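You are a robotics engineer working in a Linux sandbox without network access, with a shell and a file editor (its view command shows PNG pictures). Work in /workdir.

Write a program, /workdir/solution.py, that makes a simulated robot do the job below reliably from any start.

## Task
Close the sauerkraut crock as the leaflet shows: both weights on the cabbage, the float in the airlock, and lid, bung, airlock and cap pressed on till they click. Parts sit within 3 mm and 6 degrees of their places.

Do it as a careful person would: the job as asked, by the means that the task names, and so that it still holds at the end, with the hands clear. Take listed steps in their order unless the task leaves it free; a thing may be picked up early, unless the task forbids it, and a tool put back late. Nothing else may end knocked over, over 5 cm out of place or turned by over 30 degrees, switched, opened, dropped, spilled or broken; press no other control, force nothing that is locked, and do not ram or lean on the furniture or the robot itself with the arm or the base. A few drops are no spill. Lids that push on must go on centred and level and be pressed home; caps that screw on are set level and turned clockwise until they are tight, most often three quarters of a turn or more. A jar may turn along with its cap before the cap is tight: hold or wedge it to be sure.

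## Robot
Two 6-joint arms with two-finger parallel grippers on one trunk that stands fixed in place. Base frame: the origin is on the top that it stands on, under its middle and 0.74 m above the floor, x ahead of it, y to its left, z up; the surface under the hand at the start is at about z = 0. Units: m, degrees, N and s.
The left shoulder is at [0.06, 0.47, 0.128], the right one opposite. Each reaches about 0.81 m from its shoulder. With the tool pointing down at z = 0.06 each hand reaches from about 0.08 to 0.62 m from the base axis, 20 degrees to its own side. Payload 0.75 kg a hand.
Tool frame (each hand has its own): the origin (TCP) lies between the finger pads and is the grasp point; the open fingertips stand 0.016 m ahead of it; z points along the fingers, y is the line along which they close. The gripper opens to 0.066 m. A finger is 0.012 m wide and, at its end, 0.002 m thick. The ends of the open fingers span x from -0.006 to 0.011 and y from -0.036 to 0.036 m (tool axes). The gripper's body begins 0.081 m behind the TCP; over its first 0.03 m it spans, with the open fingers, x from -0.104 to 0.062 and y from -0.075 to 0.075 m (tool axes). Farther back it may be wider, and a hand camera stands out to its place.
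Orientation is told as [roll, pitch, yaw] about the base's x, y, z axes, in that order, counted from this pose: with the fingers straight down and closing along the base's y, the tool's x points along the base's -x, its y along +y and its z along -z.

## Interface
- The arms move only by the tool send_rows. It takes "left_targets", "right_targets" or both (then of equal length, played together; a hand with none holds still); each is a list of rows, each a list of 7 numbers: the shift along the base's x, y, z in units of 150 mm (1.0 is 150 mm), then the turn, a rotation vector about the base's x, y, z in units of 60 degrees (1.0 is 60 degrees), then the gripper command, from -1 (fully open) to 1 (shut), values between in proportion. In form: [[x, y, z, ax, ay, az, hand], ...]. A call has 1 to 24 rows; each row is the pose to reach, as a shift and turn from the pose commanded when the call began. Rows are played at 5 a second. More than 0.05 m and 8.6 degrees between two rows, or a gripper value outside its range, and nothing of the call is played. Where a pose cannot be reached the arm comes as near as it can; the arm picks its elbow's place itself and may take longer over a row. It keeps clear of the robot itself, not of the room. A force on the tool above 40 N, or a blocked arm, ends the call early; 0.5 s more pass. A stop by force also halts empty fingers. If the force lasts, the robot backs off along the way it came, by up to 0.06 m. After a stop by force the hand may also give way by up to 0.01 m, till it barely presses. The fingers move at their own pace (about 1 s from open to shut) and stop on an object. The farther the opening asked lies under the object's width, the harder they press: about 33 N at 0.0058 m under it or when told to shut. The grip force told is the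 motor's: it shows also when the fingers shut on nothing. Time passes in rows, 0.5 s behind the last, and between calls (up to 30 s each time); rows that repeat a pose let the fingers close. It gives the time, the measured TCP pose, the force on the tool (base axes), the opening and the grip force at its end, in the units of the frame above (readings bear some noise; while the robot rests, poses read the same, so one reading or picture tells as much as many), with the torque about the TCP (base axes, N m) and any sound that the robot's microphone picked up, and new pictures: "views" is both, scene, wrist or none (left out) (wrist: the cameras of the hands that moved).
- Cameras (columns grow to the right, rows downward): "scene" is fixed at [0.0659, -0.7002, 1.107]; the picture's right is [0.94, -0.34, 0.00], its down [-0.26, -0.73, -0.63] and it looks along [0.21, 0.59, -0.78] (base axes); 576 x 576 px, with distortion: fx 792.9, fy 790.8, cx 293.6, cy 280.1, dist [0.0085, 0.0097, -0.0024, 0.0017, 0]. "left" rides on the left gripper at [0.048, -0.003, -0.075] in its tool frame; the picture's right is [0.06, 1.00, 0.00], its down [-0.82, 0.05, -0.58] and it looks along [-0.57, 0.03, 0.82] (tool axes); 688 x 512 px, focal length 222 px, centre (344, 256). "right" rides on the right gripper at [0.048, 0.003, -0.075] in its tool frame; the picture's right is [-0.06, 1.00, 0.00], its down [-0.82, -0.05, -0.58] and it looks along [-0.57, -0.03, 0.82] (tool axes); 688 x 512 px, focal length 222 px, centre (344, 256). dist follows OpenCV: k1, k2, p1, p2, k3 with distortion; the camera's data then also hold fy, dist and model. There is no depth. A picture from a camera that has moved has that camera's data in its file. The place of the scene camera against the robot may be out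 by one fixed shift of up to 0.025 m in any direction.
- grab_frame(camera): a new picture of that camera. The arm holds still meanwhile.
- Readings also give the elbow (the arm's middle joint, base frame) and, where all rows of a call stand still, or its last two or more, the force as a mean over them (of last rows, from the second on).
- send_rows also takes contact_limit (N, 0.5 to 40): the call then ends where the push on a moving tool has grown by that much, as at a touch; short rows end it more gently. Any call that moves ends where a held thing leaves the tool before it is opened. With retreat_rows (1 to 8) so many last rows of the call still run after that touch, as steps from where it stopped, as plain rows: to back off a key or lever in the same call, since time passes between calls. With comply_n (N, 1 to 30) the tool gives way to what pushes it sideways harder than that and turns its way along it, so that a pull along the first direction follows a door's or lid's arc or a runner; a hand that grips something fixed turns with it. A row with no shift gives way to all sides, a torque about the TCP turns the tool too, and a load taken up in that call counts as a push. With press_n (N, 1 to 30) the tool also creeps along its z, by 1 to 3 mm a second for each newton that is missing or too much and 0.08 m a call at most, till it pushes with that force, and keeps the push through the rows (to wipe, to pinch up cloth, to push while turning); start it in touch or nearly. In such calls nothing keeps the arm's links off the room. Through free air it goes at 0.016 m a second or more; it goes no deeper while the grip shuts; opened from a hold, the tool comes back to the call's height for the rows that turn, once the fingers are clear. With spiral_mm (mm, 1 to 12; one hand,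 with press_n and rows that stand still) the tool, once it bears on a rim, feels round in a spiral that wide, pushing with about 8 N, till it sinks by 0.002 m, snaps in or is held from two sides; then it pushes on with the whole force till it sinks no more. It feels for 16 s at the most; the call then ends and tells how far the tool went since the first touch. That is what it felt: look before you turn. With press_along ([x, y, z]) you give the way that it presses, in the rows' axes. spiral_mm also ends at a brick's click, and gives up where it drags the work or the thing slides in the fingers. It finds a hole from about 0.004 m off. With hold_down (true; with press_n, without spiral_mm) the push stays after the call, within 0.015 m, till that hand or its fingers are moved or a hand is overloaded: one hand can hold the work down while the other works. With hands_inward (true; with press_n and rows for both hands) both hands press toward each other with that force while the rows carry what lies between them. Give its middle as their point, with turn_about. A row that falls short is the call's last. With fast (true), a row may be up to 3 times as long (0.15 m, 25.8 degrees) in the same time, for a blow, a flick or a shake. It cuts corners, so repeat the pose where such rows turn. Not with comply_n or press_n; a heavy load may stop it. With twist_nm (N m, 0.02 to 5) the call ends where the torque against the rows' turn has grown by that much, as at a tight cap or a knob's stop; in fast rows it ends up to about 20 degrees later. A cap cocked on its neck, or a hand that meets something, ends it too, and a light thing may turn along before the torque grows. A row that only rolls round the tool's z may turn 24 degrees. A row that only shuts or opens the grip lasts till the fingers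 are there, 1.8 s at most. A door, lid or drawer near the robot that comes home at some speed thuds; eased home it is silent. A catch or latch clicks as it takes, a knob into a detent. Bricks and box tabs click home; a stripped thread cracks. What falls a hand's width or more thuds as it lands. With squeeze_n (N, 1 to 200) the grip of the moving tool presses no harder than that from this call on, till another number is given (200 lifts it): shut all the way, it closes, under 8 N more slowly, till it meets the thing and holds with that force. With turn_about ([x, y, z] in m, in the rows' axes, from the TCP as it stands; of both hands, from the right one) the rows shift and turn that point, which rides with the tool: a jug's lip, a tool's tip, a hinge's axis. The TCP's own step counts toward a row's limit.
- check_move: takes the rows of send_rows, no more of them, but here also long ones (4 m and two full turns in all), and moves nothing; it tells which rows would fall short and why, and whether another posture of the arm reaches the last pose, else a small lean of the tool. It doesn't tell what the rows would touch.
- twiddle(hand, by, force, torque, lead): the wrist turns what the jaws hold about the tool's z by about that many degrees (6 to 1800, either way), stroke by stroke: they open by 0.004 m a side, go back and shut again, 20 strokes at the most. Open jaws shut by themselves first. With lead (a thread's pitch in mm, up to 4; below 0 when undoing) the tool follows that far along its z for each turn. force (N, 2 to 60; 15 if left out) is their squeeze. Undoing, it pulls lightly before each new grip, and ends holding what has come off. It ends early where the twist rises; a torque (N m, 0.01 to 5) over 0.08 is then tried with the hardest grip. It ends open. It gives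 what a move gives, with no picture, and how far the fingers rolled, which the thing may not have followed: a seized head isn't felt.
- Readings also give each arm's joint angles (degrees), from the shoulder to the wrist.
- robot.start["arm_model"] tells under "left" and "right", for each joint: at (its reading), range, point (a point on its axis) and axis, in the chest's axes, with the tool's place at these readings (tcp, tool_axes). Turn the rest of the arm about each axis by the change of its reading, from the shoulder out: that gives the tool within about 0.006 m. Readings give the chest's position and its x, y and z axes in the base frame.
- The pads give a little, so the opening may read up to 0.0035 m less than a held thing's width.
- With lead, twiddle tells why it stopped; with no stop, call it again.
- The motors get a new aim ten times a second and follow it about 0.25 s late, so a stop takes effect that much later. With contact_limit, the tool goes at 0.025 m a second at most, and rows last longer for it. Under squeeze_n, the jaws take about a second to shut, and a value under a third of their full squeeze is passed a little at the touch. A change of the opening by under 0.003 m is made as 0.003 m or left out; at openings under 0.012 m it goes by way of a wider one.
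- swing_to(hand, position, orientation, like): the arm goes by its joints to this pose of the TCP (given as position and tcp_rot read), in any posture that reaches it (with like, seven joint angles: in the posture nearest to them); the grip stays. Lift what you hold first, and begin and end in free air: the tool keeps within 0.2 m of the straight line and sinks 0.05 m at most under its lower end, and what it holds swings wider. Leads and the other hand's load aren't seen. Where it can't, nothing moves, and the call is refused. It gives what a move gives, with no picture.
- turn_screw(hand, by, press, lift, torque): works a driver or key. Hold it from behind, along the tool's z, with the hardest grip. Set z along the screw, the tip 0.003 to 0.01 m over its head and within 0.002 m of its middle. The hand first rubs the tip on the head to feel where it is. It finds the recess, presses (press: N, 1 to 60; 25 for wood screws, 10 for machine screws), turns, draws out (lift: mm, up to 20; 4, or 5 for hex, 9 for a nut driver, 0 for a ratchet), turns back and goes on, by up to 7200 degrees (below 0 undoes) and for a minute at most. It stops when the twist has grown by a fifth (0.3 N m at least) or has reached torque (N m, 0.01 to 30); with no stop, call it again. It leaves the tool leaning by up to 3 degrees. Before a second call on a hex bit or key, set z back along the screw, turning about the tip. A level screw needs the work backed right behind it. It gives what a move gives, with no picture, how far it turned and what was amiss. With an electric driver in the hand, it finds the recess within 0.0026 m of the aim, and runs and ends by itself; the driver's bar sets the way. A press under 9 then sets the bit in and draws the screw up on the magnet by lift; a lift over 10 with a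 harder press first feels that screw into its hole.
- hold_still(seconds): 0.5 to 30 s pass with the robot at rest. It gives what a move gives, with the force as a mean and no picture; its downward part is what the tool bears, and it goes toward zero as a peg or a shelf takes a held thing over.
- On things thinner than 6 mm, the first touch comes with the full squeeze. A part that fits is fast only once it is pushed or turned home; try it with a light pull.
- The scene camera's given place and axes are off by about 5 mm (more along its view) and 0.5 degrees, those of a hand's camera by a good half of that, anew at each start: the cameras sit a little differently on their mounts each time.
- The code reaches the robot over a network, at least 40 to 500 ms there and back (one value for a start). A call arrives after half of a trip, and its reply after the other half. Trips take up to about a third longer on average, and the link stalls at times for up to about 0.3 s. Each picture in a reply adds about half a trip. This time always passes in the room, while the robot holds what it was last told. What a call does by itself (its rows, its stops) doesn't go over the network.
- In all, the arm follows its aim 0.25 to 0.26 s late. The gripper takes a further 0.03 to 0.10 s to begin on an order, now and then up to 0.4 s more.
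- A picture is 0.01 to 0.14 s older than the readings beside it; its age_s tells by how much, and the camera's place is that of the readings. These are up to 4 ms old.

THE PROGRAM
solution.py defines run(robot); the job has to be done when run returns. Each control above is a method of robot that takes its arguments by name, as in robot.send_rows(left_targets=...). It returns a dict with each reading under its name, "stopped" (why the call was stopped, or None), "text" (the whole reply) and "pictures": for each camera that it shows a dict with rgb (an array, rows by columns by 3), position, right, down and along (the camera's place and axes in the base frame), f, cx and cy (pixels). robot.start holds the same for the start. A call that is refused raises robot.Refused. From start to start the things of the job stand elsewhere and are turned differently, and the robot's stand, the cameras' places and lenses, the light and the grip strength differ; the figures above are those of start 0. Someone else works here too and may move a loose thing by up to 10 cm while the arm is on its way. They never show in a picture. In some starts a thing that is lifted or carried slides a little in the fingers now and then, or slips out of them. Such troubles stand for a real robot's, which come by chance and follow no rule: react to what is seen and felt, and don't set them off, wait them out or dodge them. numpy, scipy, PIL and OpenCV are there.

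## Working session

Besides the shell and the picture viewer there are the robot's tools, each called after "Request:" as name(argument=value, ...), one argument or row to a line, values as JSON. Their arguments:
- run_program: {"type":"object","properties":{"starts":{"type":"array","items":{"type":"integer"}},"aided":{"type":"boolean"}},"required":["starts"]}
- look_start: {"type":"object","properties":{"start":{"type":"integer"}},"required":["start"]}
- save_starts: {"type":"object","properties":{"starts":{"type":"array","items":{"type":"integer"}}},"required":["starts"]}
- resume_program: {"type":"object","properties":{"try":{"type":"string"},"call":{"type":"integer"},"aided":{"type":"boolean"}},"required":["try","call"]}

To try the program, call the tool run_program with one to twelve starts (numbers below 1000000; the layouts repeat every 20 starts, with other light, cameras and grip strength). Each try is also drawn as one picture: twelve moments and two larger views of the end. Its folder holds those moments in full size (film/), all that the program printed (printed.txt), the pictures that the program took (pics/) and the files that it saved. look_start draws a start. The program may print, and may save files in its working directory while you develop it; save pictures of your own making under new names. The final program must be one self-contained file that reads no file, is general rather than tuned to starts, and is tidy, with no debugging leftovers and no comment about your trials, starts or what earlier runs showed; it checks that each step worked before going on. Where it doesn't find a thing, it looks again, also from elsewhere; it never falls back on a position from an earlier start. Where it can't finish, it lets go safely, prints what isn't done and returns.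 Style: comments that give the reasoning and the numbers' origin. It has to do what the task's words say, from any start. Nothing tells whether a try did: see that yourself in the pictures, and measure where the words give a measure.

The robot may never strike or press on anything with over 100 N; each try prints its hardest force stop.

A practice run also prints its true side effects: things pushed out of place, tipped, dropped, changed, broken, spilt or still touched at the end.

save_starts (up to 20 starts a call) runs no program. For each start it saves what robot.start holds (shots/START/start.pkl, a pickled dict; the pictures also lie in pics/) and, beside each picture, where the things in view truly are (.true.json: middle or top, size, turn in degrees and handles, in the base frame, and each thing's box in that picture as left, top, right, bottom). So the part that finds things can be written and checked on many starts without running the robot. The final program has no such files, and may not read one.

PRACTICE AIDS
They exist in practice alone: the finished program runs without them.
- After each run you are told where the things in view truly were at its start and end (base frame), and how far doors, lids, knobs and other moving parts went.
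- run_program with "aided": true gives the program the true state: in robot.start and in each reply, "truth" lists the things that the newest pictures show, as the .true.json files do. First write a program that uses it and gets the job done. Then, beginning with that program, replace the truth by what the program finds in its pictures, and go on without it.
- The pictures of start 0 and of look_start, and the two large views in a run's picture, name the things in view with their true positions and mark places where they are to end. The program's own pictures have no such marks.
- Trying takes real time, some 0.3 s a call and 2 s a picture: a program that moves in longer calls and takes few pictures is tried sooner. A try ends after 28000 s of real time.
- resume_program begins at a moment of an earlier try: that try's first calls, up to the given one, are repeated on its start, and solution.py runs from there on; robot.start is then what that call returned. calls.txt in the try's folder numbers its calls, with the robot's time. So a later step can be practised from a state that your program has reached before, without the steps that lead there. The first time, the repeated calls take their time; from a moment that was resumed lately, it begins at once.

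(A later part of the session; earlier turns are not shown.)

```bash
cd /workdir/dev; ls; wc -l src/*.py; cat src/70_job.py
```

```text
a1.py
a2.py
a3.py
build.sh
c1.py
c2.py
c3.py
d1.py
d2.py
d3.py
d4.py
e1.py
e2.py
e3.py
e4.py
e5.py
e6.py
e7.py
e8.py
ed.py
eng.py
f1.py
f2.py
final_v11.py
h1.py
h2.py
h3.py
hh.py
j1.py
j2.py
j3.py
j4.py
k1.py
k2.py
k3.py
k4.py
k5.py
k6.py
k7.py
k8.py
kin.py
kin0.py
lf.py
lg.sh
m1.py
m2.py
m3.py
m4.py
m5.py
m6.py
mont.py
ov.py
p1.py
plot.py
r1.py
r2.py
r3.py
replay.py
rp2.py
s1.py
s2.py
sn.py
sol.py
src
src_v1
src_v10
src_v11
src_v2
src_v3
src_v4
src_v5
src_v6
src_v7
src_v8
src_v9
sv.py
t1.py
t2.py
t3.py
t4.py
t5.py
t6.py
t7.py
t8.py
tl.py
u1.py
u10.py
u11.py
u12.py
u2.py
u3.py
u4.py
u5.py
u6.py
u7.py
u8.py
u9.py
unused.py
v1.py
v2.py
v3.py
v4.py
v5.py
v6.py
v7.py
w1.py
w10.py
w2.py
w3.py
w4.py
w5.py
w6.py
w7.py
w8.py
w9.py
w_bias.py
w_blind.py
w_cm.py
w_drop.py
w_e3.py
w_e4.py
w_e5.py
w_e6.py
w_log.py
w_lost.py
w_off.py
w_unsure.py
wend.py
wl.py
wl2.py
wt.py
x1.py
x2.py
x3.py
x4.py
x5.py
x6.py
x7.py
x8.py
x9.py
xlib.py
xlib2.py
y1.py
y10.py
y11.py
y12.py
y13.py
y14.py
y15.py
y16.py
y17.py
y18.py
y19.py
y2.py
y20.py
y21.py
y22.py
y23.py
y24.py
y2prep.py
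y3.py
y4.py
y5.py
y6.py
y7.py
y8.py
y9.py
z1.py
z2.py
   207 src/10_geometry.py
   195 src/20_shapes.py
   281 src/30_vision.py
   309 src/40_world.py
   190 src/50_arm.py
   181 src/60_plan.py
   595 src/70_job.py
  1958 total


# ---------------------------------------------------------------------------
# The job.
# ---------------------------------------------------------------------------
# The leaflet's order.  For each part: the height of the mouth that it goes into, and the heights of
# its lower end when the fingers let go and when it is in place.  They follow from the parts' sizes.
# The fingers don't fit into the airlock, so they let the float go with their tips 5 mm over its rim.
# For a part that has to click, push is the gap and the height at which the fingertips can press on it:
# beside the lid's collar, around the bung's hole, just inside the airlock's rim, on top of the cap.
Step = namedtuple("Step", "shape mouth release seat push")
STEPS = [Step(shape, *np.multiply(heights, MM), push and tuple(np.multiply(push, MM))) for shape, heights, push in [
    (WEIGHT, (135, 98, 98), None), (WEIGHT, (135, 98, 98), None), (LID, (135, 127, 127), (66, 147)),
    (BUNG, (163, 149, 149), (22, 175)), (CUP, (175, 153, 153), (18, 222)), (FLOAT, (230, 209, 189), None),
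    (CAP, (230, 217, 217), (12, 233))]]
LID_STEP, LID_TOP, TUBE_TOP = STEPS[2], 147 * MM, 222 * MM
# Where a mouth may truly be, along and across the camera's view, the likeliest place first:
# a picture tells the distance least well.
PROBES = np.array(sorted(itertools.product(np.arange(-4, 4.1, 0.25), repeat=2),
                         key=lambda probe: np.hypot(probe[0], 1.4 * probe[1]))) * MM
# The play of the tightest fit, the cap's on the airlock; this many goes cover 3 mm all round.
PLAY, GOES = 1.3 * MM, 12
# Poses of the left hand for a look round, as (x, y, z, heading, lean); the right hand's
# are their mirror images.  They cover the table and turn every wrist joint.
SURVEY = [(0.27, 0.21, 0.28, -15, 12), (0.38, 0.2, 0.27, -125, 0), (0.22, 0.1, 0.28, 35, -10),
          (0.36, 0.22, 0.27, 110, 8), (0.34, 0.3, 0.28, -95, 20)]
CLEAR_HEIGHT = 0.28  # with the TCP this high the fingers are over the closed crock
# A plan that costs more than this has the arm at a limit or the hand close to something.
AWKWARD = 10
# How many moves a step may take, and how often the same setback may come.
ATTEMPTS, REPEATS = 24, 5


class Missing(Setback):
    """A part has to be looked for afresh."""

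    def __init__(self, part, why="isn't where it was"):
        super().__init__(f"the {part.shape.name} {why}")
        self.part = part


class Job:
    def __init__(self, robot):
        self.robot = robot
        self.world = World()
        self.arms = [Arm(robot, self.world, side) for side in SIDES]
        self.planner = Planner(self.world, self.arms)
        # Until the crock is seen, its pose only says where a search begins: in the middle of the arms' reach.
        self.crock = Part(CROCK, shift(0.35 * X), FOUND)  # its shape grows by all that has clicked onto it
        self.fitted = []  # the parts of the steps that are done
        self.last_seen = {}  # where to begin looking for a shape that is missing
        self.rounds = Counter()  # how often each arm has looked round
        self.view = None  # the latest
        self.drift = np.zeros(3)  # how far from where it is believed to be that view shows the crock's top
        self.overview = [self.view_of(arm, robot.start["pictures"][arm.side]) for arm in self.arms]
        self.chosen = None  # the pose that the part in hand was taken for
        self.earlier_clicks = 0  # those that aren't the present part's
        self.setback = None  # the last one, until the hands are clear of it

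    # -- looking ------------------------------------------------------------

    def view_of(self, arm, picture):
        view = View(arm.side, picture, arm.gap)
        arm.q = view.q
        arm.offsets.append(between(arm.reading, view.read_tool))
        if self.world.seat_support[arm.side] < 0.95 and arm.grip == -1 and not arm.load:
            self.world.find_fingers(view)
        self.world.aim(view)
        other = self.planner.other(arm)
        view.mask_robot(*self.world.balls(other.side, other.q, other.gap))
        view.carried = [(each.load.shape, each.tool @ each.in_hand) for each in self.arms if each.load]
        self.view = view
        return view

    def picture(self, arm):
        return self.view_of(arm, self.robot.grab_frame(camera=arm.side)["pictures"][arm.side])

    def pictures_from(self, arm, poses):
        """A picture from each pose, or from a little above it where something tall is in the way."""
        views = []
        for pose in poses:
            tools = shift(np.outer(np.arange(0.03 if arm.load else 0, 0.1, 0.01), Z)) @ pose
            q = np.clip(self.world.joints(arm.side, tools)[0], Q_LOW, Q_HIGH)
            room = self.planner.clearance(arm, q, arm.gap, self.planner.parked(self.planner.other(arm)))
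            free = (room > 5 * MM) & (self.planner.room_for(tools[:, :3, 3]) > HOVER)
            if free.any():
                self.go_to(arm, tools[free.argmax()])
                views.append(self.picture(arm))
        return views

    def look_round(self, arm):
        """Pictures of the whole table, from other places each time; the arm ends parked."""
        out, rounds = np.sign(SHOULDER[arm.side][1]), self.rounds[arm]
        self.rounds[arm] += 1
        aside = shift(carry(turn(2, 100 * DEG * rounds), 0.04 * X * min(rounds, 1)))
        views = self.pictures_from(arm, [aside @ aimed([x, out * y, z], out * heading * DEG, lean * DEG)
                                         for x, y, z, heading, lean in SURVEY])
        self.park(arm)
        return views + [self.picture(arm)]

    def look_over(self, arm, place):
        """Pictures of a place and its surroundings, with the fingers hiding a different side in each."""
        way = (place - SHOULDER[arm.side])[:2]
        position = np.r_[SHOULDER[arm.side][:2] + way * np.clip(norm(way), 0.3, 0.42) / norm(way), 0.28]
        pose = aimed(position, np.arctan2(way[1], way[0]), np.clip(2 * (norm(way) - 0.4), 0, 0.5))
        return self.pictures_from(arm, pose @ turn(2, np.array([-50, 50]) * DEG))

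    def survey(self):
        """Find the parts, calibrate both arms on them and map the rest of the table.

        Called again, it starts afresh with more pictures from the arms that are still in doubt."""
        world, views = self.world, self.overview
        for arm in self.arms:
            self.park(arm)
        for arm in self.arms:
            if not world.calibrated(arm.side):
                # A close view of the crock ties an arm to the other one most surely.
                views += self.look_over(arm, self.crock.middle) if self.crock in world.parts else []
                views += self.look_round(arm)
        world.parts.clear()
        world.solve()
        for view in views:
            world.learn_tint(view)
        # The big parts come first: with the arms calibrated on them the small ones are told more surely.
        for shape in (CROCK, LID, WEIGHT, WEIGHT, CAP, BUNG, FLOAT, CUP):
            for place in world.discover(views, shape, RESTS[shape][:1])[:1]:
                part = world.add(Part(shape, levelled(shape, place[0][2].pose, RESTS[shape]), FOUND))
                for merit, view, result in place:
                    # Poor matches, and those that have the part the other way round, would spoil the rest.
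                    if merit > 1.5 and length_of(between(part.pose, result.pose))[1] < 30 * DEG:
                        world.record(view, part, result)
                world.solve()
                if shape is CUP:
                    world.check_stem(views, part)
        # Now that all is known roughly, each sighting is made again from a close guess.
        for view in views:
            world.aim(view)
            for part in world.parts:
                part.sightings = [sighting for sighting in part.sightings if sighting[1] is not view.q]
            world.update(view, world.parts)
        world.map_table(views)
        self.crock = next((part for part in world.parts if part.shape is CROCK), self.crock)

    def search(self, shape, rests, last):
        """Find a part afresh: around the pose in which it was last seen, then all over the table.

        It may rest in one of the given ways or, after a fall, askew on something else."""
        world, views, near = self.world, [], last[:3, 3]
        arms = sorted(self.arms, key=lambda arm: norm(near - SHOULDER[arm.side]) + bool(arm.load))
        for thorough, arm in itertools.product((False, True), arms):
            views += self.look_round(arm) if thorough else self.look_over(arm, near)
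            finds = [(place[0][0] - 0.1 * askew, askew, place[0][2].pose) for askew in (False, True)
                     for place in world.discover(views, shape, rests, askew)[:1]]
            # It may also be just where it was, and have been hidden or badly lit.
            prior = belief(last, shift(near), *NUDGED)
            stayed = [fit(view, shape, last, prior, world.things(view), 4) for view in views]
            finds += [(1 + result.support, False, result.pose) for result in filter(convincing, stayed)]
            merit, askew, pose = max(finds, key=lambda find: find[0], default=(0, False, None))
            # A doubtful match will do only when the whole table has shown nothing better.
            if merit > (1.5 if thorough and arm is arms[1] else 1.7):
                part = Part(shape, pose, ASKEW) if askew else Part(shape, levelled(shape, pose, rests), FOUND)
                world.add(part)
                if shape is CUP and lies(part.pose):
                    world.check_stem(views, part)
                for view in views:
                    world.aim(view)
                    world.update(view, [part])
                # A look-alike or a picture of the part doesn't stay in place from one view to the next.
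                if len(part.sightings) > 1:
                    world.map_table(views)
                    return part
                world.remove(part)
        raise Setback(f"the {shape.name} is nowhere to be seen")

    def find_crock(self):
        """Once the lid is on, the crock is known by that."""
        shape, height = (LID, LID_STEP.seat) if len(self.fitted) > 2 else (CROCK, 0.0)
        found = self.search(shape, [raised(RESTS[shape][0], height)], self.on_axis(height))
        self.world.remove(found)
        self.relocate(self.world.add(self.crock), found.pose)

    def relocate(self, part, pose):
        """Believe a part to be at a new pose.  What lies in the crock goes with it."""
        if not part.level:
            return self.world.move(part, pose, ASKEW)
        pose = levelled(part.shape, pose, [part.anchor])
        if part is self.crock:
            for inside in set(self.fitted) & set(self.world.parts):
                self.relocate(inside, shift((pose - part.pose)[:3, 3]) @ inside.pose)
        self.world.move(part, pose, NUDGED)

    def refit_load(self, arm, view):
        """See how the part lies in the fingers now: it may have slid down or swung between the pads."""
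        if arm.gap < arm.width / 2:
            raise Setback(f"the {arm.load.shape.name} slipped out of the fingers")
        shape, held, pad = arm.load.shape, view.tool @ arm.in_hand, view.tool @ shift(PAD)
        best = fit(view, shape, held, belief(held, pad, MM, 0.3 * DEG), [], 3)
        # Some other pose nearly always fits a little better, so a slide has to be clearly more likely.
        merit = best.support + 0.15 if best else 0
        for sunk, swung in itertools.product((0, 3, 7, 12), (0, -8, 8)) if merit < 1 else []:
            guess = raised(pad @ turn(1, swung * DEG) @ inv(pad) @ held, -sunk * MM)
            prior = belief(guess, pad, np.array([2, 1, 2]) * MM, np.array([1, 3, 2]) * DEG)
            result, rarity = fit(view, shape, guess, prior, [], 12), 0.003 * sunk + 0.01 * abs(swung)
            if result and result.support - rarity > merit:
                best, merit = result, result.support - rarity
        # The black bung may hardly show against the fingers; then it is taken to lie as it did.
        if best and best.support > 0.4:
            arm.in_hand = inv(view.tool) @ best.pose
            view.carried = [(shape, best.pose)]

    def look(self, arm, *wanted):
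        """Take a picture and bring everything in it up to date.  The wanted parts have to show."""
        world, view = self.world, self.picture(arm)
        if arm.load:
            self.refit_load(arm, view)
        for part in wanted:
            here, nearby = world.track(view, part), world.track(view, part, NUDGED if part.level else ASKEW)
            if nearby and nearby.support > (here.support + 0.08 if here else 0):
                self.relocate(part, nearby.pose)
        results = world.update(view, world.parts)
        # The calibration leaves half a millimetre unexplained, but much the same in nearby postures.
        seen, top = results.get(self.crock) and world.track(view, self.crock), Z * self.crock.shape.height
        self.drift = (carry(seen.pose, top) - carry(self.crock.pose, top)) * [1, 1, 0] if seen else np.zeros(3)
        for part in wanted:
            if not results[part]:
                raise Missing(part)
        return view

    # -- moving -------------------------------------------------------------

    def travel(self, arm, q):
        try:
            arm.follow(self.planner.route(arm, q), pace=0.8 if arm.load else 1.0, rest=2)
        except Setback:
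            self.planner.shunned.append(self.world.tool(arm.side, q))
            raise

    def go_to(self, arm, tool):
        self.park(self.planner.other(arm))
        self.travel(arm, np.clip(self.world.joints(arm.side, tool)[0], Q_LOW, Q_HIGH))
< truncated lines 419-502 >
...part is not self.fitted[0]
        yaw = yaw_of(self.fitted[0].pose) + np.pi if facing else yaw_of(part.pose)
        miss = between(part.pose @ shift(part.shape.middle),
                       self.on_axis(step.seat) @ turn(2, yaw) @ shift(part.shape.middle))
        return (length_of(miss) < [within, 5 * DEG]).all()

    def clicks(self):
        return sum(arm.clicks for arm in self.arms)

    def clicked(self, step):
        """Whether this step's part has been heard to take, and not to pop off again."""
        return bool(step.push) and self.clicks() > self.earlier_clicks

    def plan_for(self, step):
        goals, parts = self.goals_for(step), self.loose(step.shape)
        # One that lies amiss in the crock is in the way of the other.
        parts = [part for part in parts if part.middle[2] > CABBAGE][:1] or parts
        options = [self.planner.plans(part, HOLDS[step.shape], goals) for part in parts]
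        if len(options) == 2:
            # The turn of the first weight has to suit the second too.
            costs = np.minimum([[plan.cost for plan in plans] for plans in options], 2 * AWKWARD)
            totals = 1.01 * costs + np.roll(costs[::-1], len(goals) // 2, axis=1)
            return sum(options, [])[totals.argmin()]
        return min(options[0], key=lambda plan: plan.cost)

    def vantage(self, arm, hover):
        """A pose beside this one from which the crock shows past the lid.  The hand tilts only if it has to."""
        ways, tilts = np.tile(SPINS[::3, :3, 0], (3, 1)), np.repeat([0, -25 * DEG, 25 * DEG], len(SPINS[::3]))
        tools = shift(0.18 * ways + np.outer(abs(np.sin(tilts)), Z) * LID.radius) @ hover @ turn(1, tilts)
        room = self.planner.room_for(carry(tools @ arm.in_hand, np.vstack(LID.pieces))).min(-1)
        costs = self.planner.effort(arm, tools, arm.gap) + 10 * abs(tilts) + 100 * (room < 0.025)
        view = copy.copy(self.view)
        for index, tool in enumerate(tools):
            view.tool, view.pose = tool, tool @ self.world.seat[arm.side]
            costs[index] += 2000 / (1 + view.in_sight(CROCK, self.crock.pose, [(LID, tool @ arm.in_hand)]))
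        return tools[costs.argmin()] if np.isfinite(costs.min()) else hover

    def wrong_end(self, arm):
        """Note that the load's closed end is down, and return the setback that this is."""
        arm.in_hand = end_for_end(arm.in_hand, arm.load.shape.middle)
        arm.load.pose = arm.tool @ arm.in_hand
        return Setback(f"the {arm.load.shape.name} is upside down")

    def insert(self, arm, step, goal):
        """Bring the load over its seat, lower it in and, if it is a push fit, press it home."""
        part, release = arm.load, goal[2, 3] - self.crock.pose[2, 3]
        self.earlier_clicks = self.clicks()

        def over(height, aside=np.zeros(3)):
            """The tool's pose with the load at this height, and this far off the crock's axis."""
            return shift(aside) @ self.on_axis(height) @ turn(2, yaw_of(goal)) @ inv(arm.in_hand)

        wanted = [self.crock]
        if step.shape is LID:
            # The lid hides the crock once it is over it, so the last look at the crock is from beside it.
            self.go_to(arm, self.vantage(arm, over(step.mouth + 0.045)))
            self.look(arm, wanted.pop())
        self.go_to(arm, over(step.mouth + 0.04))
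        self.look(arm, *wanted)
        # A weight passes the rim a little towards the crock's middle, where it has room to spare.
        inset = -2 * MM * goal[:3, 1] * (step.shape is WEIGHT)
        entered = max(release + 2.5 * MM, step.mouth - 0.012)
        sideways = arm.tool[:3, 1] * [1, 1, 0]
        probes = inset + PROBES @ [np.cross(sideways, Z), sideways]
        for _ in range(GOES):
            arm.lower(over(step.mouth + 7 * MM, probes[0]), arm.in_hand[:3, 3], step=9 * MM)
            self.look(arm, *wanted)
            foot = arm.in_hand[:3, 3]
            # A joint that breaks loose can throw the hand 3 mm off, so it lines up again just over the mouth.
            arm.lower(over(step.mouth + 2.5 * MM, probes[0]), foot, within=0.6 * MM)
            height = entered + arm.lower(over(entered, probes[0]), foot)
            if height < step.mouth - 3 * MM:
                break
            # It has caught on an edge.  That rules out where it has truly been, not where it was aimed.
            caught = carry(arm.tool, foot) - carry(over(height), foot)
            probes = probes[norm(probes - caught, axis=1) > PLAY]
            arm.rise(0.025)
        else:
            if step.shape is CAP:
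                raise self.wrong_end(arm)
            raise Setback(f"the {step.shape.name} keeps catching on an edge")
        # A loose part that has met something is pushed no further.
        if step.push or height < entered + 3 * MM:
            height = release + arm.lower(over(release, probes[0] - inset), foot, within=2 * MM if step.push else MM)
        short = height - release
        if short > 4 * MM and not step.push:
            if step.shape is FLOAT and abs(height - TUBE_TOP) < 5 * MM:
                raise self.wrong_end(arm)  # only the open end goes over the airlock's inner tube
            raise Setback(f"the {step.shape.name} doesn't go all the way in")
        seat = self.on_axis(step.seat) @ turn(2, yaw_of(goal))
        if step.push:
            if not self.clicked(step):
                arm.set_gap(0)
                arm.press(PAD, short + 4 * MM)
            # The pads may have slid down past the part's edge; only wide open are they sure to clear it.
            self.let_go(arm, seat, ASKEW, OPEN_GAP - arm.width)
        else:
            # The float falls out of a crack; any wider, the fingers could wedge in the airlock's mouth.
            self.let_go(arm, seat, NUDGED, CRACK if step.shape is FLOAT else RELEASE)
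        # A fit may take, or come apart again, as the fingers leave it; so it counts only now.
        self.look(arm, self.fasten(part, step) if self.clicked(step) else part)

    def approach(self, gap, height, but):
        """Bring a hand 4 cm over where its fingertips, this far apart, would be around the crock's axis.

        Returns the arm, the tool's pose against the axis, and the spot of the tool that is lowest."""
        leans = np.arange(-40, 41, 10) * DEG
        # A leaning finger bears with a corner of its end.
        spots = FINGER_MIDDLE + FINGER_TIP * Z + np.outer(np.sign(leans) * PAD_ASIDE, X)
        grips = SPINS[:, None] @ aimed(np.zeros(3), 0, leans) @ shift(-spots)
        costs = np.array([self.planner.effort(arm, self.on_axis(height) @ grips, gap, but) for arm in self.arms])
        if not np.isfinite(costs.min()):
            raise Setback("neither hand can come down over the crock")
        side, spin, lean = np.unravel_index(costs.argmin(), costs.shape)
        self.arms[side].set_gap(OPEN_GAP)
        self.go_to(self.arms[side], self.on_axis(height + 0.04) @ grips[spin, lean])
        return self.arms[side], grips[spin, lean], spots[lean]

    def push_home(self, part, step):
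        """Press on a part with the fingertips, which can push harder than the pads can hold."""
        gap, height = step.push
        arm, grip, spot = self.approach(gap, height, [self.crock, part])
        # From above, the lid hides the crock.
        self.look(arm, *([part] if step.shape is LID else [self.crock, part]))
        arm.set_gap(gap)
        short = arm.lower(self.on_axis(height) @ grip, spot)
        if not self.clicked(step) and short < 0.01:
            arm.press(spot, short + 6 * MM, shove=True)
        arm.rise(0.045)
        arm.set_gap(OPEN_GAP)
        if not self.clicked(step):
            raise Setback(f"the {step.shape.name} doesn't click")
        self.look(arm, self.fasten(part, step))

    def fasten(self, part, step):
        """Make a part that has clicked one with the crock, which is returned.  What it covers can be forgotten."""
        self.fitted.append(part)
        self.earlier_clicks = self.clicks()
        for each in [each for each in self.world.parts if each is self.crock or each in self.fitted]:
            self.world.remove(each)
        self.crock.shape = self.crock.shape.topped(part.shape, step.seat)
        self.crock.restart(levelled(self.crock.shape, self.crock.pose, [np.eye(4)]), NUDGED)
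        return self.world.add(self.crock)

    def find_inside(self, step):
        """Look for the float in the airlock, whose wall hides it from all but a close view.  Returns it, if there."""
        arm = self.approach(OPEN_GAP, step.mouth + 0.01, [self.crock])[0]
        view, seat = self.look(arm, self.crock), self.on_axis(step.seat)
        result = fit(view, FLOAT, seat, belief(seat, seat, *NUDGED), self.world.things(view), 4)
        # The empty airlock's own edges can match over half of the float's outline.
        if convincing(result) and result.support > 0.7:
            return self.world.add(Part(FLOAT, result.pose, NUDGED))
        return None

    def find_all(self, step):
        """Make sure that the crock and the parts for this step are known."""
        if self.crock not in self.world.parts:
            self.find_crock()
        held = sum(bool(arm.load) for arm in self.arms)
        while len(self.loose(step.shape)) + held < STEPS[len(self.fitted):].count(step):
            last = self.last_seen.get(step.shape, self.on_axis(step.seat))
            if step.shape is FLOAT and last[2, 3] > LID_TOP and self.find_inside(step):
                break
            floor = step.seat if step.shape in (WEIGHT, LID) else LID_TOP
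            rests = [raised(rest, height) for height in (0, floor) for rest in RESTS[step.shape]
                     if not (upturned(rest) and step.shape in ALIKE_AT_BOTH_ENDS)]
            rests += [raised(resting(step.shape, UPRIGHT), height) for height in (step.seat, step.mouth)]
            self.search(step.shape, rests, last)

    def fetch(self, step):
        """Take a part for this step; or, where that is awkward, first lay it somewhere better."""
        goals, plan = self.goals_for(step), self.plan_for(step)
        relay = self.planner.relay(plan.part, goals) if plan.cost > AWKWARD else plan
        if not np.isfinite(min(plan.cost, relay.cost)):
            # More pictures may show that there is room after all.
            raise Missing(plan.part, "lies where neither hand can take it to its place")
        if relay.cost < plan.cost:
            self.take(relay)
            self.look(relay.arm)
            self.set_aside(relay.arm, [relay.goal])
        else:
            self.take(plan)
            self.chosen = plan.goal

    def attempt(self, step, tries):
        """Get one move further with a step, from whatever state things are in."""
        self.find_all(step)
        arm = next((arm for arm in self.arms if arm.load), None)
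        if arm:
            self.look(arm)
            goals = [self.chosen] if step.shape is WEIGHT and not self.fitted else self.goals_for(step)
            goal = self.best_goal(arm, goals, min(6 * MM, step.mouth - step.release - 6 * MM))
            tries["insert"] += 1
            # After two goes in vain, a fresh grip may do better.
            if goal is None or tries["insert"] > 2:
                return self.set_aside(arm, self.planner.spare_places(arm.load))
            return self.insert(arm, step, goal)
        tries["insert"] = 0
        for part in self.loose(step.shape):
            # A weight is laid again if it is near the task's 3 mm.  The others are centred by what they sit in.
            if self.sits(part, step, 2.6 * MM if step.shape is WEIGHT else 6 * MM):
                if not step.push:
                    return self.fitted.append(part)
                if self.clicked(step):
                    return self.fasten(part, step)
                if tries["push"] < 2:
                    tries["push"] += 1
                    return self.push_home(part, step)
            if step.shape is CAP and self.sits(part, step._replace(seat=step.mouth), 5 * MM):
                # Only with its closed end down can the cap rest level on the airlock's rim.
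                self.world.move(part, end_for_end(part.pose, CAP.middle), NUDGED)
        tries["push"] = 0
        return self.fetch(step)

    def recover(self, setback):
        """Note what is missing, and get the hands clear of what went wrong."""
        if isinstance(setback, Missing) and setback.part in self.world.parts:
            self.last_seen[setback.part.shape] = setback.part.pose
            self.world.remove(setback.part)
        for arm in filter(self.away, self.arms):
            self.planner.shunned.append(arm.tool)
            arm.send([arm.aim] * 3)
            if arm.load and arm.gap < arm.width / 2:
                self.last_seen[arm.load.shape], arm.load = arm.tool @ arm.in_hand, None
            if not arm.load and arm.grip == 1:
                arm.set_gap(arm.gap + RELEASE)
            arm.rise(np.clip(CLEAR_HEIGHT - arm.tool[2, 3], 0, 0.04))
            if not arm.load:
                arm.set_gap(OPEN_GAP)

    def persist(self, action, done, limit):
        """Repeat an action, recovering from its setbacks, until it is done or clearly in vain."""
        setbacks = Counter()
        for _ in range(limit):
            if done() or max(setbacks.values(), default=0) > REPEATS:
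                break
            try:
                if self.setback:
                    self.recover(self.setback)
                self.setback = None
                action()
            except (Setback, ValueError) as setback:  # the latter from a fit that has run away
                print(f"Setback: {setback}")
                setbacks[str(setback)] += 1
                self.setback = setback
        return done()

    def withdraw(self):
        """Lay down what is still held, and park both hands."""
        for arm in self.arms:
            if arm.load:
                self.set_aside(arm, self.planner.spare_places(arm.load))
        for arm in self.arms:
            self.park(arm)

    def work(self):
        self.persist(self.survey, lambda: all(map(self.world.calibrated, SIDES)), 3)
        for number, step in enumerate(STEPS):
            tries = Counter()
            if not self.persist(lambda: self.attempt(step, tries), lambda: len(self.fitted) > number, ATTEMPTS):
                break
        clear = self.persist(self.withdraw, lambda: not any(arm.load or self.away(arm) for arm in self.arms), 4)
        undone = [f"the {step.shape.name} isn't in its place" for step in STEPS[len(self.fitted):]]
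        if self.clicks() < sum(bool(step.push) for step in STEPS[:len(self.fitted)]):
            undone.append("a part that had clicked has come off again")
        if not clear:
            undone.append("the hands aren't empty and clear")
        print(f"Not done: {'; '.join(undone)}." if undone else "The crock is closed.")


def run(robot):
    Job(robot).work()
```

```bash
cd /workdir/dev; sed -n 222,312p src/70_job.py
```

```text
        seen, top = results.get(self.crock) and world.track(view, self.crock), Z * self.crock.shape.height
        self.drift = (carry(seen.pose, top) - carry(self.crock.pose, top)) * [1, 1, 0] if seen else np.zeros(3)
        for part in wanted:
            if not results[part]:
                raise Missing(part)
        return view

    # -- moving -------------------------------------------------------------

    def travel(self, arm, q):
        try:
            arm.follow(self.planner.route(arm, q), pace=0.8 if arm.load else 1.0, rest=2)
        except Setback:
            self.planner.shunned.append(self.world.tool(arm.side, q))
            raise

    def go_to(self, arm, tool):
        self.park(self.planner.other(arm))
        self.travel(arm, np.clip(self.world.joints(arm.side, tool)[0], Q_LOW, Q_HIGH))

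    def away(self, arm):
        return abs(arm.q - self.planner.parked(arm)).max() > 6 * DEG

    def park(self, arm):
        if self.away(arm):
            self.travel(arm, self.planner.parked(arm))

    # -- handling -----------------------------------------------------------

    def take(self, plan):
        arm, part, hold = plan.arm, plan.part, plan.hold
        arm.set_gap(hold.opening)
        self.go_to(arm, raised(part.pose @ plan.grasp, HOVER))
        view = self.look(arm, part)
        if part.shape is CUP and lies(part.pose) and self.world.check_stem([view], part):
            raise Setback("the airlock lies the other way round")
        arm.glide(raised(part.pose @ plan.grasp, 0.6 * HOVER))
        self.look(arm, part)
        if arm.lower(part.pose @ plan.grasp, PAD, step=9 * MM) > 3 * MM:
            raise Setback(f"the fingers met something beside the {part.shape.name}")
        arm.set_gap(0, hold.squeeze)
        if not 0.65 * hold.width < arm.gap < hold.width + 5 * MM:
            raise Missing(part)
        # The pads draw the part to their middle, but it still stands on its floor.
        view = self.picture(arm)
        drawn = self.world.track(view, part, NUDGED if part.level else ASKEW)
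        arm.load, arm.width, arm.in_hand = part, hold.width, inv(view.tool) @ (drawn.pose if drawn else part.pose)
        self.world.remove(part)
        arm.rise(HOVER)

    def best_goal(self, arm, goals, drop=6 * MM):
        """Of these poses for the load, and their turns about its axis, the one that the arm reaches best.

        A part that is held lower down than planned has to be let go higher up, by this drop at the most."""
        goals = (np.asarray(goals)[:, None] @ spins_of(arm.load.shape)).reshape(-1, 4, 4)
        for lift in np.arange(0, drop + MM, 2 * MM):
            costs = self.planner.effort(arm, raised(goals, lift) @ inv(arm.in_hand), arm.gap + RELEASE)
            if np.isfinite(costs.min()):
                return raised(goals[costs.argmin()], lift)
        return None

    def let_go(self, arm, pose, spread, slack=RELEASE):
        """Leave the load at about this pose: open the fingers by the slack, rise clear, and open them wide."""
        arm.load.restart(pose, spread)
        self.world.add(arm.load)
        arm.load = None
        arm.set_gap(arm.width + slack)
        if arm.gap < arm.width + slack - 2 * MM:
            # They have opened against something, and would pull it up with them.
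            arm.set_gap(arm.gap - CRACK)
        arm.rise(0.045)
        arm.set_gap(OPEN_GAP)

    def set_aside(self, arm, places):
        part, shape, goal = arm.load, arm.load.shape, self.best_goal(arm, places)
        if goal is None:
            raise Setback(f"there is no place to lay the {shape.name} down")
        self.go_to(arm, raised(goal, 0.03) @ inv(arm.in_hand))
        self.look(arm)
        if arm.lower(goal @ inv(arm.in_hand), carry(arm.in_hand, shape.middle), within=4 * MM, step=9 * MM) > 5 * MM:
            raise Setback(f"the {shape.name} met something on its way down to the table")
        self.let_go(arm, levelled(shape, arm.tool @ arm.in_hand, RESTS[shape]), NUDGED)
        self.look(arm, part)

    # -- the leaflet's steps --------------------------------------------------

    def on_axis(self, height):
        return shift(carry(self.crock.pose, Z * height) + self.drift)

    def goals_for(self, step):
        """The poses in which to let the part go.  The first weight may be turned any way; the second faces it."""
```

```bash
cd /workdir/dev; cat src/40_world.py
```

```text
# ---------------------------------------------------------------------------
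# What is known of the room.  The readings are off by degrees, mostly through
# fixed zero errors of the joints, so these errors and the parts' places are
# solved for together, from all sightings at once.
# ---------------------------------------------------------------------------
# Spreads of an arm's unknowns: six joint zeros, the camera's seat, the shoulder's place.
ARM_SPREAD = np.r_[np.array([0.6, 0.6, 0.6, 3, 3, 3]) * DEG, [1.5 * MM] * 3, [0.4 * DEG] * 3, [2 * MM] * 3]
UNKNOWNS = {"left": np.arange(15), "right": np.arange(15, 30)}
# What that model leaves unexplained in a sighting.
SIGHTING_FLOOR = np.diag(np.repeat([0.3 * MM, 0.1 * DEG], 3) ** 2)
# Pixels by which blur moves a whole outline in or out, so that the part seems nearer or farther.
BLUR = 0.3
# How far a part may be from where it was found or put: (shifts, turns) along the base's axes.
FOUND = ((0.03, 0.03, 0.3 * MM), (0.2 * DEG, 0.2 * DEG, 20 * DEG))
NUDGED = ((4 * MM, 4 * MM, 0.3 * MM), (0.2 * DEG, 0.2 * DEG, 5 * DEG))
ASKEW = ((4 * MM, 4 * MM, 6 * MM), (6 * DEG, 6 * DEG, 6 * DEG))
# Share of a model's edge points that have to lie on edges of the picture.
GOOD_SUPPORT = 0.6
CELL = 0.01
TABLE = np.moveaxis(np.mgrid[-0.1:0.9:CELL, -0.75:0.75:CELL, 0:1], 0, -1)[:, :, 0]
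# The arms' stands reach this far to the sides; beyond them there may be a wall.
SIDE_ROOM = 0.585
LEVELS = np.arange(CELL / 2, 0.4, CELL)
JAR_HEIGHT = 0.17  # of the tallest glass on the table
# How much the table's shades vary with its grain and the light.
SHADE_SPREAD = np.array([0.03, 0.05, 0.4])


def convincing(result):
    return result is not None and result.seen > 12 and result.support > GOOD_SUPPORT


class Part:
    """A thing of the job, with the sightings of it since it last moved."""

    def __init__(self, shape, pose, spread):
        self.shape = shape
        self.restart(pose, spread)

    def restart(self, pose, spread):
        self.pose = self.anchor = pose
        self.level = spread is not ASKEW  # whether it is known to lie flat
        self.prior = belief(pose, shift(self.middle), *spread)
        self.sightings = []

    @property
    def middle(self):
        return carry(self.pose, self.shape.middle)


class World:
    def __init__(self):
        self.parts = []
        self.past = []  # earlier places of parts, whose sightings still calibrate the arms
        self.errors = np.zeros(30)
        self.covariance = np.diag(np.tile(ARM_SPREAD, 2) ** 2)
        self.seat = dict(CAMERA_MOUNT)  # each camera against its own fingers
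        self.seat_support = dict.fromkeys(SIDES, 0.0)
        self.tints = {side: [] for side in SIDES}
        self.cell_shades = {}  # for each view that went into the map
        self.bare = np.zeros(TABLE.shape[:2], bool)
        self.room = np.ones(self.bare.shape + LEVELS.shape)
        self.walls = -SIDE_ROOM, SIDE_ROOM

    def flange(self, side, q):
        errors = self.errors[UNKNOWNS[side]]
        return shift(errors[12:]) @ forward(side, q + errors[:6])

    def camera(self, side, q):
        return self.flange(side, q) @ from_twist(self.errors[UNKNOWNS[side]][6:12]) @ self.seat[side]

    def tool(self, side, q):
        """Where the fingers' frame truly is at these readings."""
        return self.camera(side, q) @ inv(self.seat[side])

    def joints(self, side, tool):
        """The readings at which the fingers' frame is at these poses, and the arm's span there."""
        errors = self.errors[UNKNOWNS[side]]
        q, span = inverse(side, shift(-errors[12:]) @ tool @ inv(from_twist(errors[6:12])), FULL_REACH - 0.02)
        return q - errors[:6], span

    def balls(self, side, q, gap):
        return arm_balls(side, q + self.errors[UNKNOWNS[side]][:6], gap)

    def levers(self, side, q, pose):
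        """How each of the arm's unknowns moves what it sees at this pose, in that pose's axes."""
        point, flange = pose[..., :3, 3], self.flange(side, q)
        axes = flange[..., :3, :3]
        swung = np.cross(axes, (point - flange[..., :3, 3])[..., None], axis=-2)
        joints = jacobian(side, q + self.errors[UNKNOWNS[side]][:6], point)
        shifts = np.concatenate([joints[..., :3, :], axes, swung, np.eye(3) + 0 * axes], -1)
        turns = np.concatenate([joints[..., 3:, :], 0 * axes, axes, 0 * axes], -1)
        back = np.swapaxes(pose[..., :3, :3], -1, -2)
        return np.concatenate([back @ shifts, back @ turns], -2)

    def solve(self):
        """Least squares over all sightings, with less and less weight on those that disagree."""
        parts = self.parts + self.past
        own = 30 + np.arange(6 * len(parts)).reshape(-1, 6)
        for tolerance in (1e5, 1e3, 100, 25, 25):
            normal = np.zeros((30 + own.size,) * 2)
            gradient = np.r_[self.errors / np.tile(ARM_SPREAD, 2) ** 2, np.zeros(own.size)]
            normal[:30, :30] = np.diag(np.tile(ARM_SPREAD, 2) ** -2)
            for part, index in zip(parts, own):
                normal[np.ix_(index, index)] = part.prior
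                gradient[index] = part.prior @ to_twist(inv(part.anchor) @ part.pose)
            for side in SIDES:
                records = [(index, part.pose, *sighting[1:]) for part, index in zip(parts, own)
                           for sighting in part.sightings if sighting[0] == side]
                if not records:
                    continue
                index, pose, q, seen, weight = map(np.array, zip(*records))
                miss = to_twist(inv(pose) @ self.camera(side, q) @ seen)
                weight = weight / (1 + np.einsum("ni,nij,nj->n", miss, weight, miss) / tolerance)[:, None, None]
                rows = np.zeros((len(miss), 6, len(gradient)))
                rows[:, :, UNKNOWNS[side]] = self.levers(side, q, pose)
                rows[np.arange(len(miss))[:, None], np.arange(6), index] = -1
                weighted = (weight @ rows).reshape(-1, len(gradient))
                normal += rows.reshape(weighted.shape).T @ weighted
                gradient += weighted.T @ miss.ravel()
            self.covariance = inv(normal)
            step = -self.covariance @ gradient
            self.errors += step[:30]
            for part, index in zip(parts, own):
                part.pose = part.pose @ from_twist(step[index])

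    def calibrated(self, side):
        """Whether enough sightings agree: a whole look round tells the forearm's roll to about 0.03 degrees."""
        roll = UNKNOWNS[side][3]
        return np.sqrt(self.covariance[roll, roll]) < 0.08 * DEG

    def doubt(self, side, q, part):
        """Covariance of where the part should appear to this camera, in the part's axes."""
        index = np.r_[UNKNOWNS[side], 30 + 6 * self.parts.index(part) + np.arange(6)]
        rows = np.c_[self.levers(side, q, part.pose), -np.eye(6)]
        return rows @ self.covariance[np.ix_(index, index)] @ rows.T

    def add(self, part):
        self.parts.append(part)
        self.solve()
        return part

    def remove(self, part):
        """The part is in a hand now, or gone."""
        if len(part.sightings) > 1:
            self.past.append(copy.copy(part))
        self.parts.remove(part)
        self.solve()

    def move(self, part, pose, spread):
        self.remove(part)
        part.restart(pose, spread)
        self.add(part)

    def record(self, view, part, result):
        seen = inv(view.pose) @ result.unbiased
        ray = part.shape.middle - inv(seen)[:3, 3]
        farther = np.r_[ray * BLUR * norm(ray) / (view.focal * part.shape.radius), 0, 0, 0]
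        floor = SIGHTING_FLOOR + np.outer(farther, farther)
        weight = np.linalg.solve(np.eye(6) + result.information @ floor, result.information)
        part.sightings.append((view.side, view.q, seen, weight))

    def aim(self, view):
        view.pose, view.tool = self.camera(view.side, view.q), self.tool(view.side, view.q)
        if self.tints[view.side]:
            view.tint = np.median(self.tints[view.side], axis=0)

    def find_fingers(self, view):
        """Seat the camera against the open fingers; it may be off by up to 9 mm, most along its view."""
        self.aim(view)
        guesses = view.pose @ inv(CAMERA_MOUNT[view.side]) @ shift(
            np.array(list(itertools.product((-4, 0, 4), (-4, 0, 4), (-7, -2, 2, 7)))) * MM)
        results = [fit(view, Fingers(view.gap), guess, belief(guess, guess, 4 * MM, 0.3 * DEG), None, slide=8)
                   for guess in guesses]
        best = max(filter(None, results), key=lambda result: result.support, default=None)
        if best and best.support > max(0.8, self.seat_support[view.side]):
            self.seat[view.side], self.seat_support[view.side] = inv(best.pose) @ view.pose, best.support
        self.aim(view)

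    def learn_tint(self, view):
        """The table's colour: the commonest one in the space that the arms work in."""
        pixels, depth = view.project(TABLE[20:65, 25:125].reshape(-1, 3))
        pixels = pixels[(depth > 0) & ~view.sample(view.masked, pixels, True)]
        shades = view.shades()[0][tuple(np.rint(pixels).astype(int).T[::-1])]
        if len(shades) > 300:
            tint = np.median(shades, axis=0)
            for _ in range(4):
                tint = np.average(shades, 0, np.exp(-norm((shades - tint) / SHADE_SPREAD, axis=1) ** 2) + 1e-9)
            self.tints[view.side].append(tint)

    def things(self, view, but=None):
        """All that may hide a part in this view, as (shape, pose)."""
        return [(part.shape, part.pose) for part in self.parts if part is not but] + view.carried

    def track(self, view, part, spread=None):
        """Fit a part where it is believed to be, or within a further spread of that; None if it isn't there."""
        doubt = self.doubt(view.side, view.q, part) + 6 * SIGHTING_FLOOR
        if spread:
            doubt += inv(belief(part.pose, shift(part.middle), *spread))
        slide = 2.5 * np.sqrt(np.linalg.eigvalsh(doubt[:3, :3])[-1]) * view.focal / norm(part.middle - view.pose[:3, 3])
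        others = self.things(view, but=part)
        near = fit(view, part.shape, part.pose, inv(doubt), others, 3)
        far = fit(view, part.shape, part.pose, inv(doubt), others, min(slide, 25)) if slide > 5 else None
        # A shadow's border can pass for an edge, so a fit farther off has to be clearly better.
        if convincing(far) and not (convincing(near) and near.support > far.support - 0.05):
            return far
        return near if convincing(near) else None

    def update(self, view, parts):
        """Record those of the parts that show where they are believed to be, and return their fits."""
        results = {part: self.track(view, part) for part in parts}
        for part, result in results.items():
            if result:
                self.record(view, part, result)
        self.solve()
        self.aim(view)
        return results

    def check_stem(self, views, part):
        """But for its stem a lying airlock looks the same either way round.  Returns whether it had to be turned."""
        turned = end_for_end(part.pose, BARREL)
        wrong = sum(stem_evidence(view, turned) - stem_evidence(view, part.pose) for view in views) > 3
        if wrong:
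            part.restart(turned, NUDGED)
            self.solve()
        return wrong

    def discover(self, views, shape, rests, askew=False):
        """Places where these views show such a part, other than the known ones; the best attested first.

        Each is a list of (merit, view, Fit), again the best first."""
        finds = []
        for view in views:
            self.aim(view)
            tilt = np.sqrt(np.trace(self.covariance[np.ix_(*[UNKNOWNS[view.side][3:5]] * 2)]))
            slack = (0.012, 12 * DEG) if askew else (2 * MM + 0.2 * tilt, 0.5 * DEG + tilt)
            results = detect(view, shape, rests, self.things(view), slack)
            finds += [(merit, view, result) for merit, result in results]
        places = []
        for find in sorted(finds, key=lambda each: -each[0]):
            middle = carry(find[2].pose, shape.middle)
            if self.room_at(middle * [1, 1, 0]) < -shape.radius - CELL:
                continue  # a picture on the leaflet, say
            if middle[2] > CABBAGE and any(norm((part.middle - middle)[:2]) > CROCK.radius
                                           for part in self.parts if part.shape.name == CROCK.name):
                continue  # only the crock could hold it up so high
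            if any(part.shape.distance(carry(inv(part.pose), middle)) < -3 * MM
                   or (part.shape is shape and norm(part.middle - middle) < 0.025) for part in self.parts):
                continue
            for place in places:
                if norm(carry(place[0][2].pose, shape.middle) - middle) < 0.02 + 0.4 * shape.radius:
                    place.append(find)
                    break
            else:
                places.append([find])
        # A merit of 2 is a perfect match; look-alikes get about 1.3.
        return sorted(places, key=lambda place: -sum(max(merit - 1.3, 0.01) ** 2 for merit, _, _ in place))

    def map_table(self, views):
        """Work out the room over the table, from how often each of its cells shows the table's colour."""
        for view in views:
            self.aim(view)
            pixels = view.project(TABLE)[0]
            self.cell_shades[view] = view.sample(cv2.blur(view.shades()[0], (3, 3)), pixels, 0) - view.tint
        # The parts are left out of the earlier pictures too: one that is found late mustn't stay an obstacle.
        for view, shades in self.cell_shades.items():
            pixels, depth = view.project(TABLE)
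            covered = view.masked.copy()
            for shape, pose in self.things(view):
                covered |= view.silhouette(shape.pieces, pose)
            covered = cv2.dilate(covered.astype(np.uint8), np.ones((9, 9))) > 0
            shades[(depth < 0.05) | view.sample(covered, pixels, True)] = np.nan
        shades = np.ma.masked_invalid(list(self.cell_shades.values()))
        low, high = np.array(COLOURS["table"]).T
        share = ((shades > low) & (shades < high)).all(-1).mean(0).filled(np.nan)
        # Clear glass makes the table behind it a little greener and darker.
        red, green, light = np.moveaxis(np.ma.median(shades, axis=0).filled(0), -1, 0)
        glass = ndimage.binary_opening((green - red > 0.045) & (light < -0.2), np.ones((3, 3)))
        self.bare = (share > 0.3) & ~glass
        self.find_walls(shades)
        taken = ndimage.binary_opening((share <= 0.3) | glass, np.ones((2, 2)))
        patches = ndimage.label(taken)[0]
        # A tall thing hides much table behind it, so a small patch is a low thing (3 cm).
        # A large one is shaped like the leaflet: it rises 2 in 1 from the front, and its sides are nearly upright.
        large = taken & (np.bincount(patches.ravel())[patches] > 100)
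        large = ndimage.minimum_filter(ndimage.maximum_filter(large, 5), 5)
        heights = 0.03 * (taken | large) + ndimage.distance_transform_edt(large, sampling=(2 * CELL, 14 * CELL))
        heights = np.maximum(heights, JAR_HEIGHT * glass)
        solid = LEVELS < heights[..., None]
        if solid.any():
            outside, inside = (ndimage.distance_transform_edt(each) - 0.5 for each in (~solid, solid))
            self.room = np.where(solid, -inside, outside) * CELL

    def find_walls(self, shades):
        """A wall may have the table's colour, so one is assumed at each of the table's side edges.

        Such an edge shows as a step in the shades that all views agree on, all along the table."""
        steps = np.ma.median((shades[:, 30:65, 2:] - shades[:, 30:65, :-2]) / SHADE_SPREAD, axis=(0, 1))
        steps, places = norm(steps.filled(0), axis=1), TABLE[0, 1:-1, 1]
        edges = [out * places[np.argmax(steps * (out * places > SIDE_ROOM - 0.03))] for out in (-1, 1)]
        self.walls = np.maximum(edges, SIDE_ROOM) * [-1, 1]

    def room_at(self, points):
        """How far points are from the things that are no parts of the job."""
        index = np.moveaxis((points - TABLE[0, 0] - Z * LEVELS[0]) / CELL, -1, 0)
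        room = ndimage.map_coordinates(self.room, index.reshape(3, -1), order=1, mode="nearest")
        return room.reshape(index.shape[1:])
```

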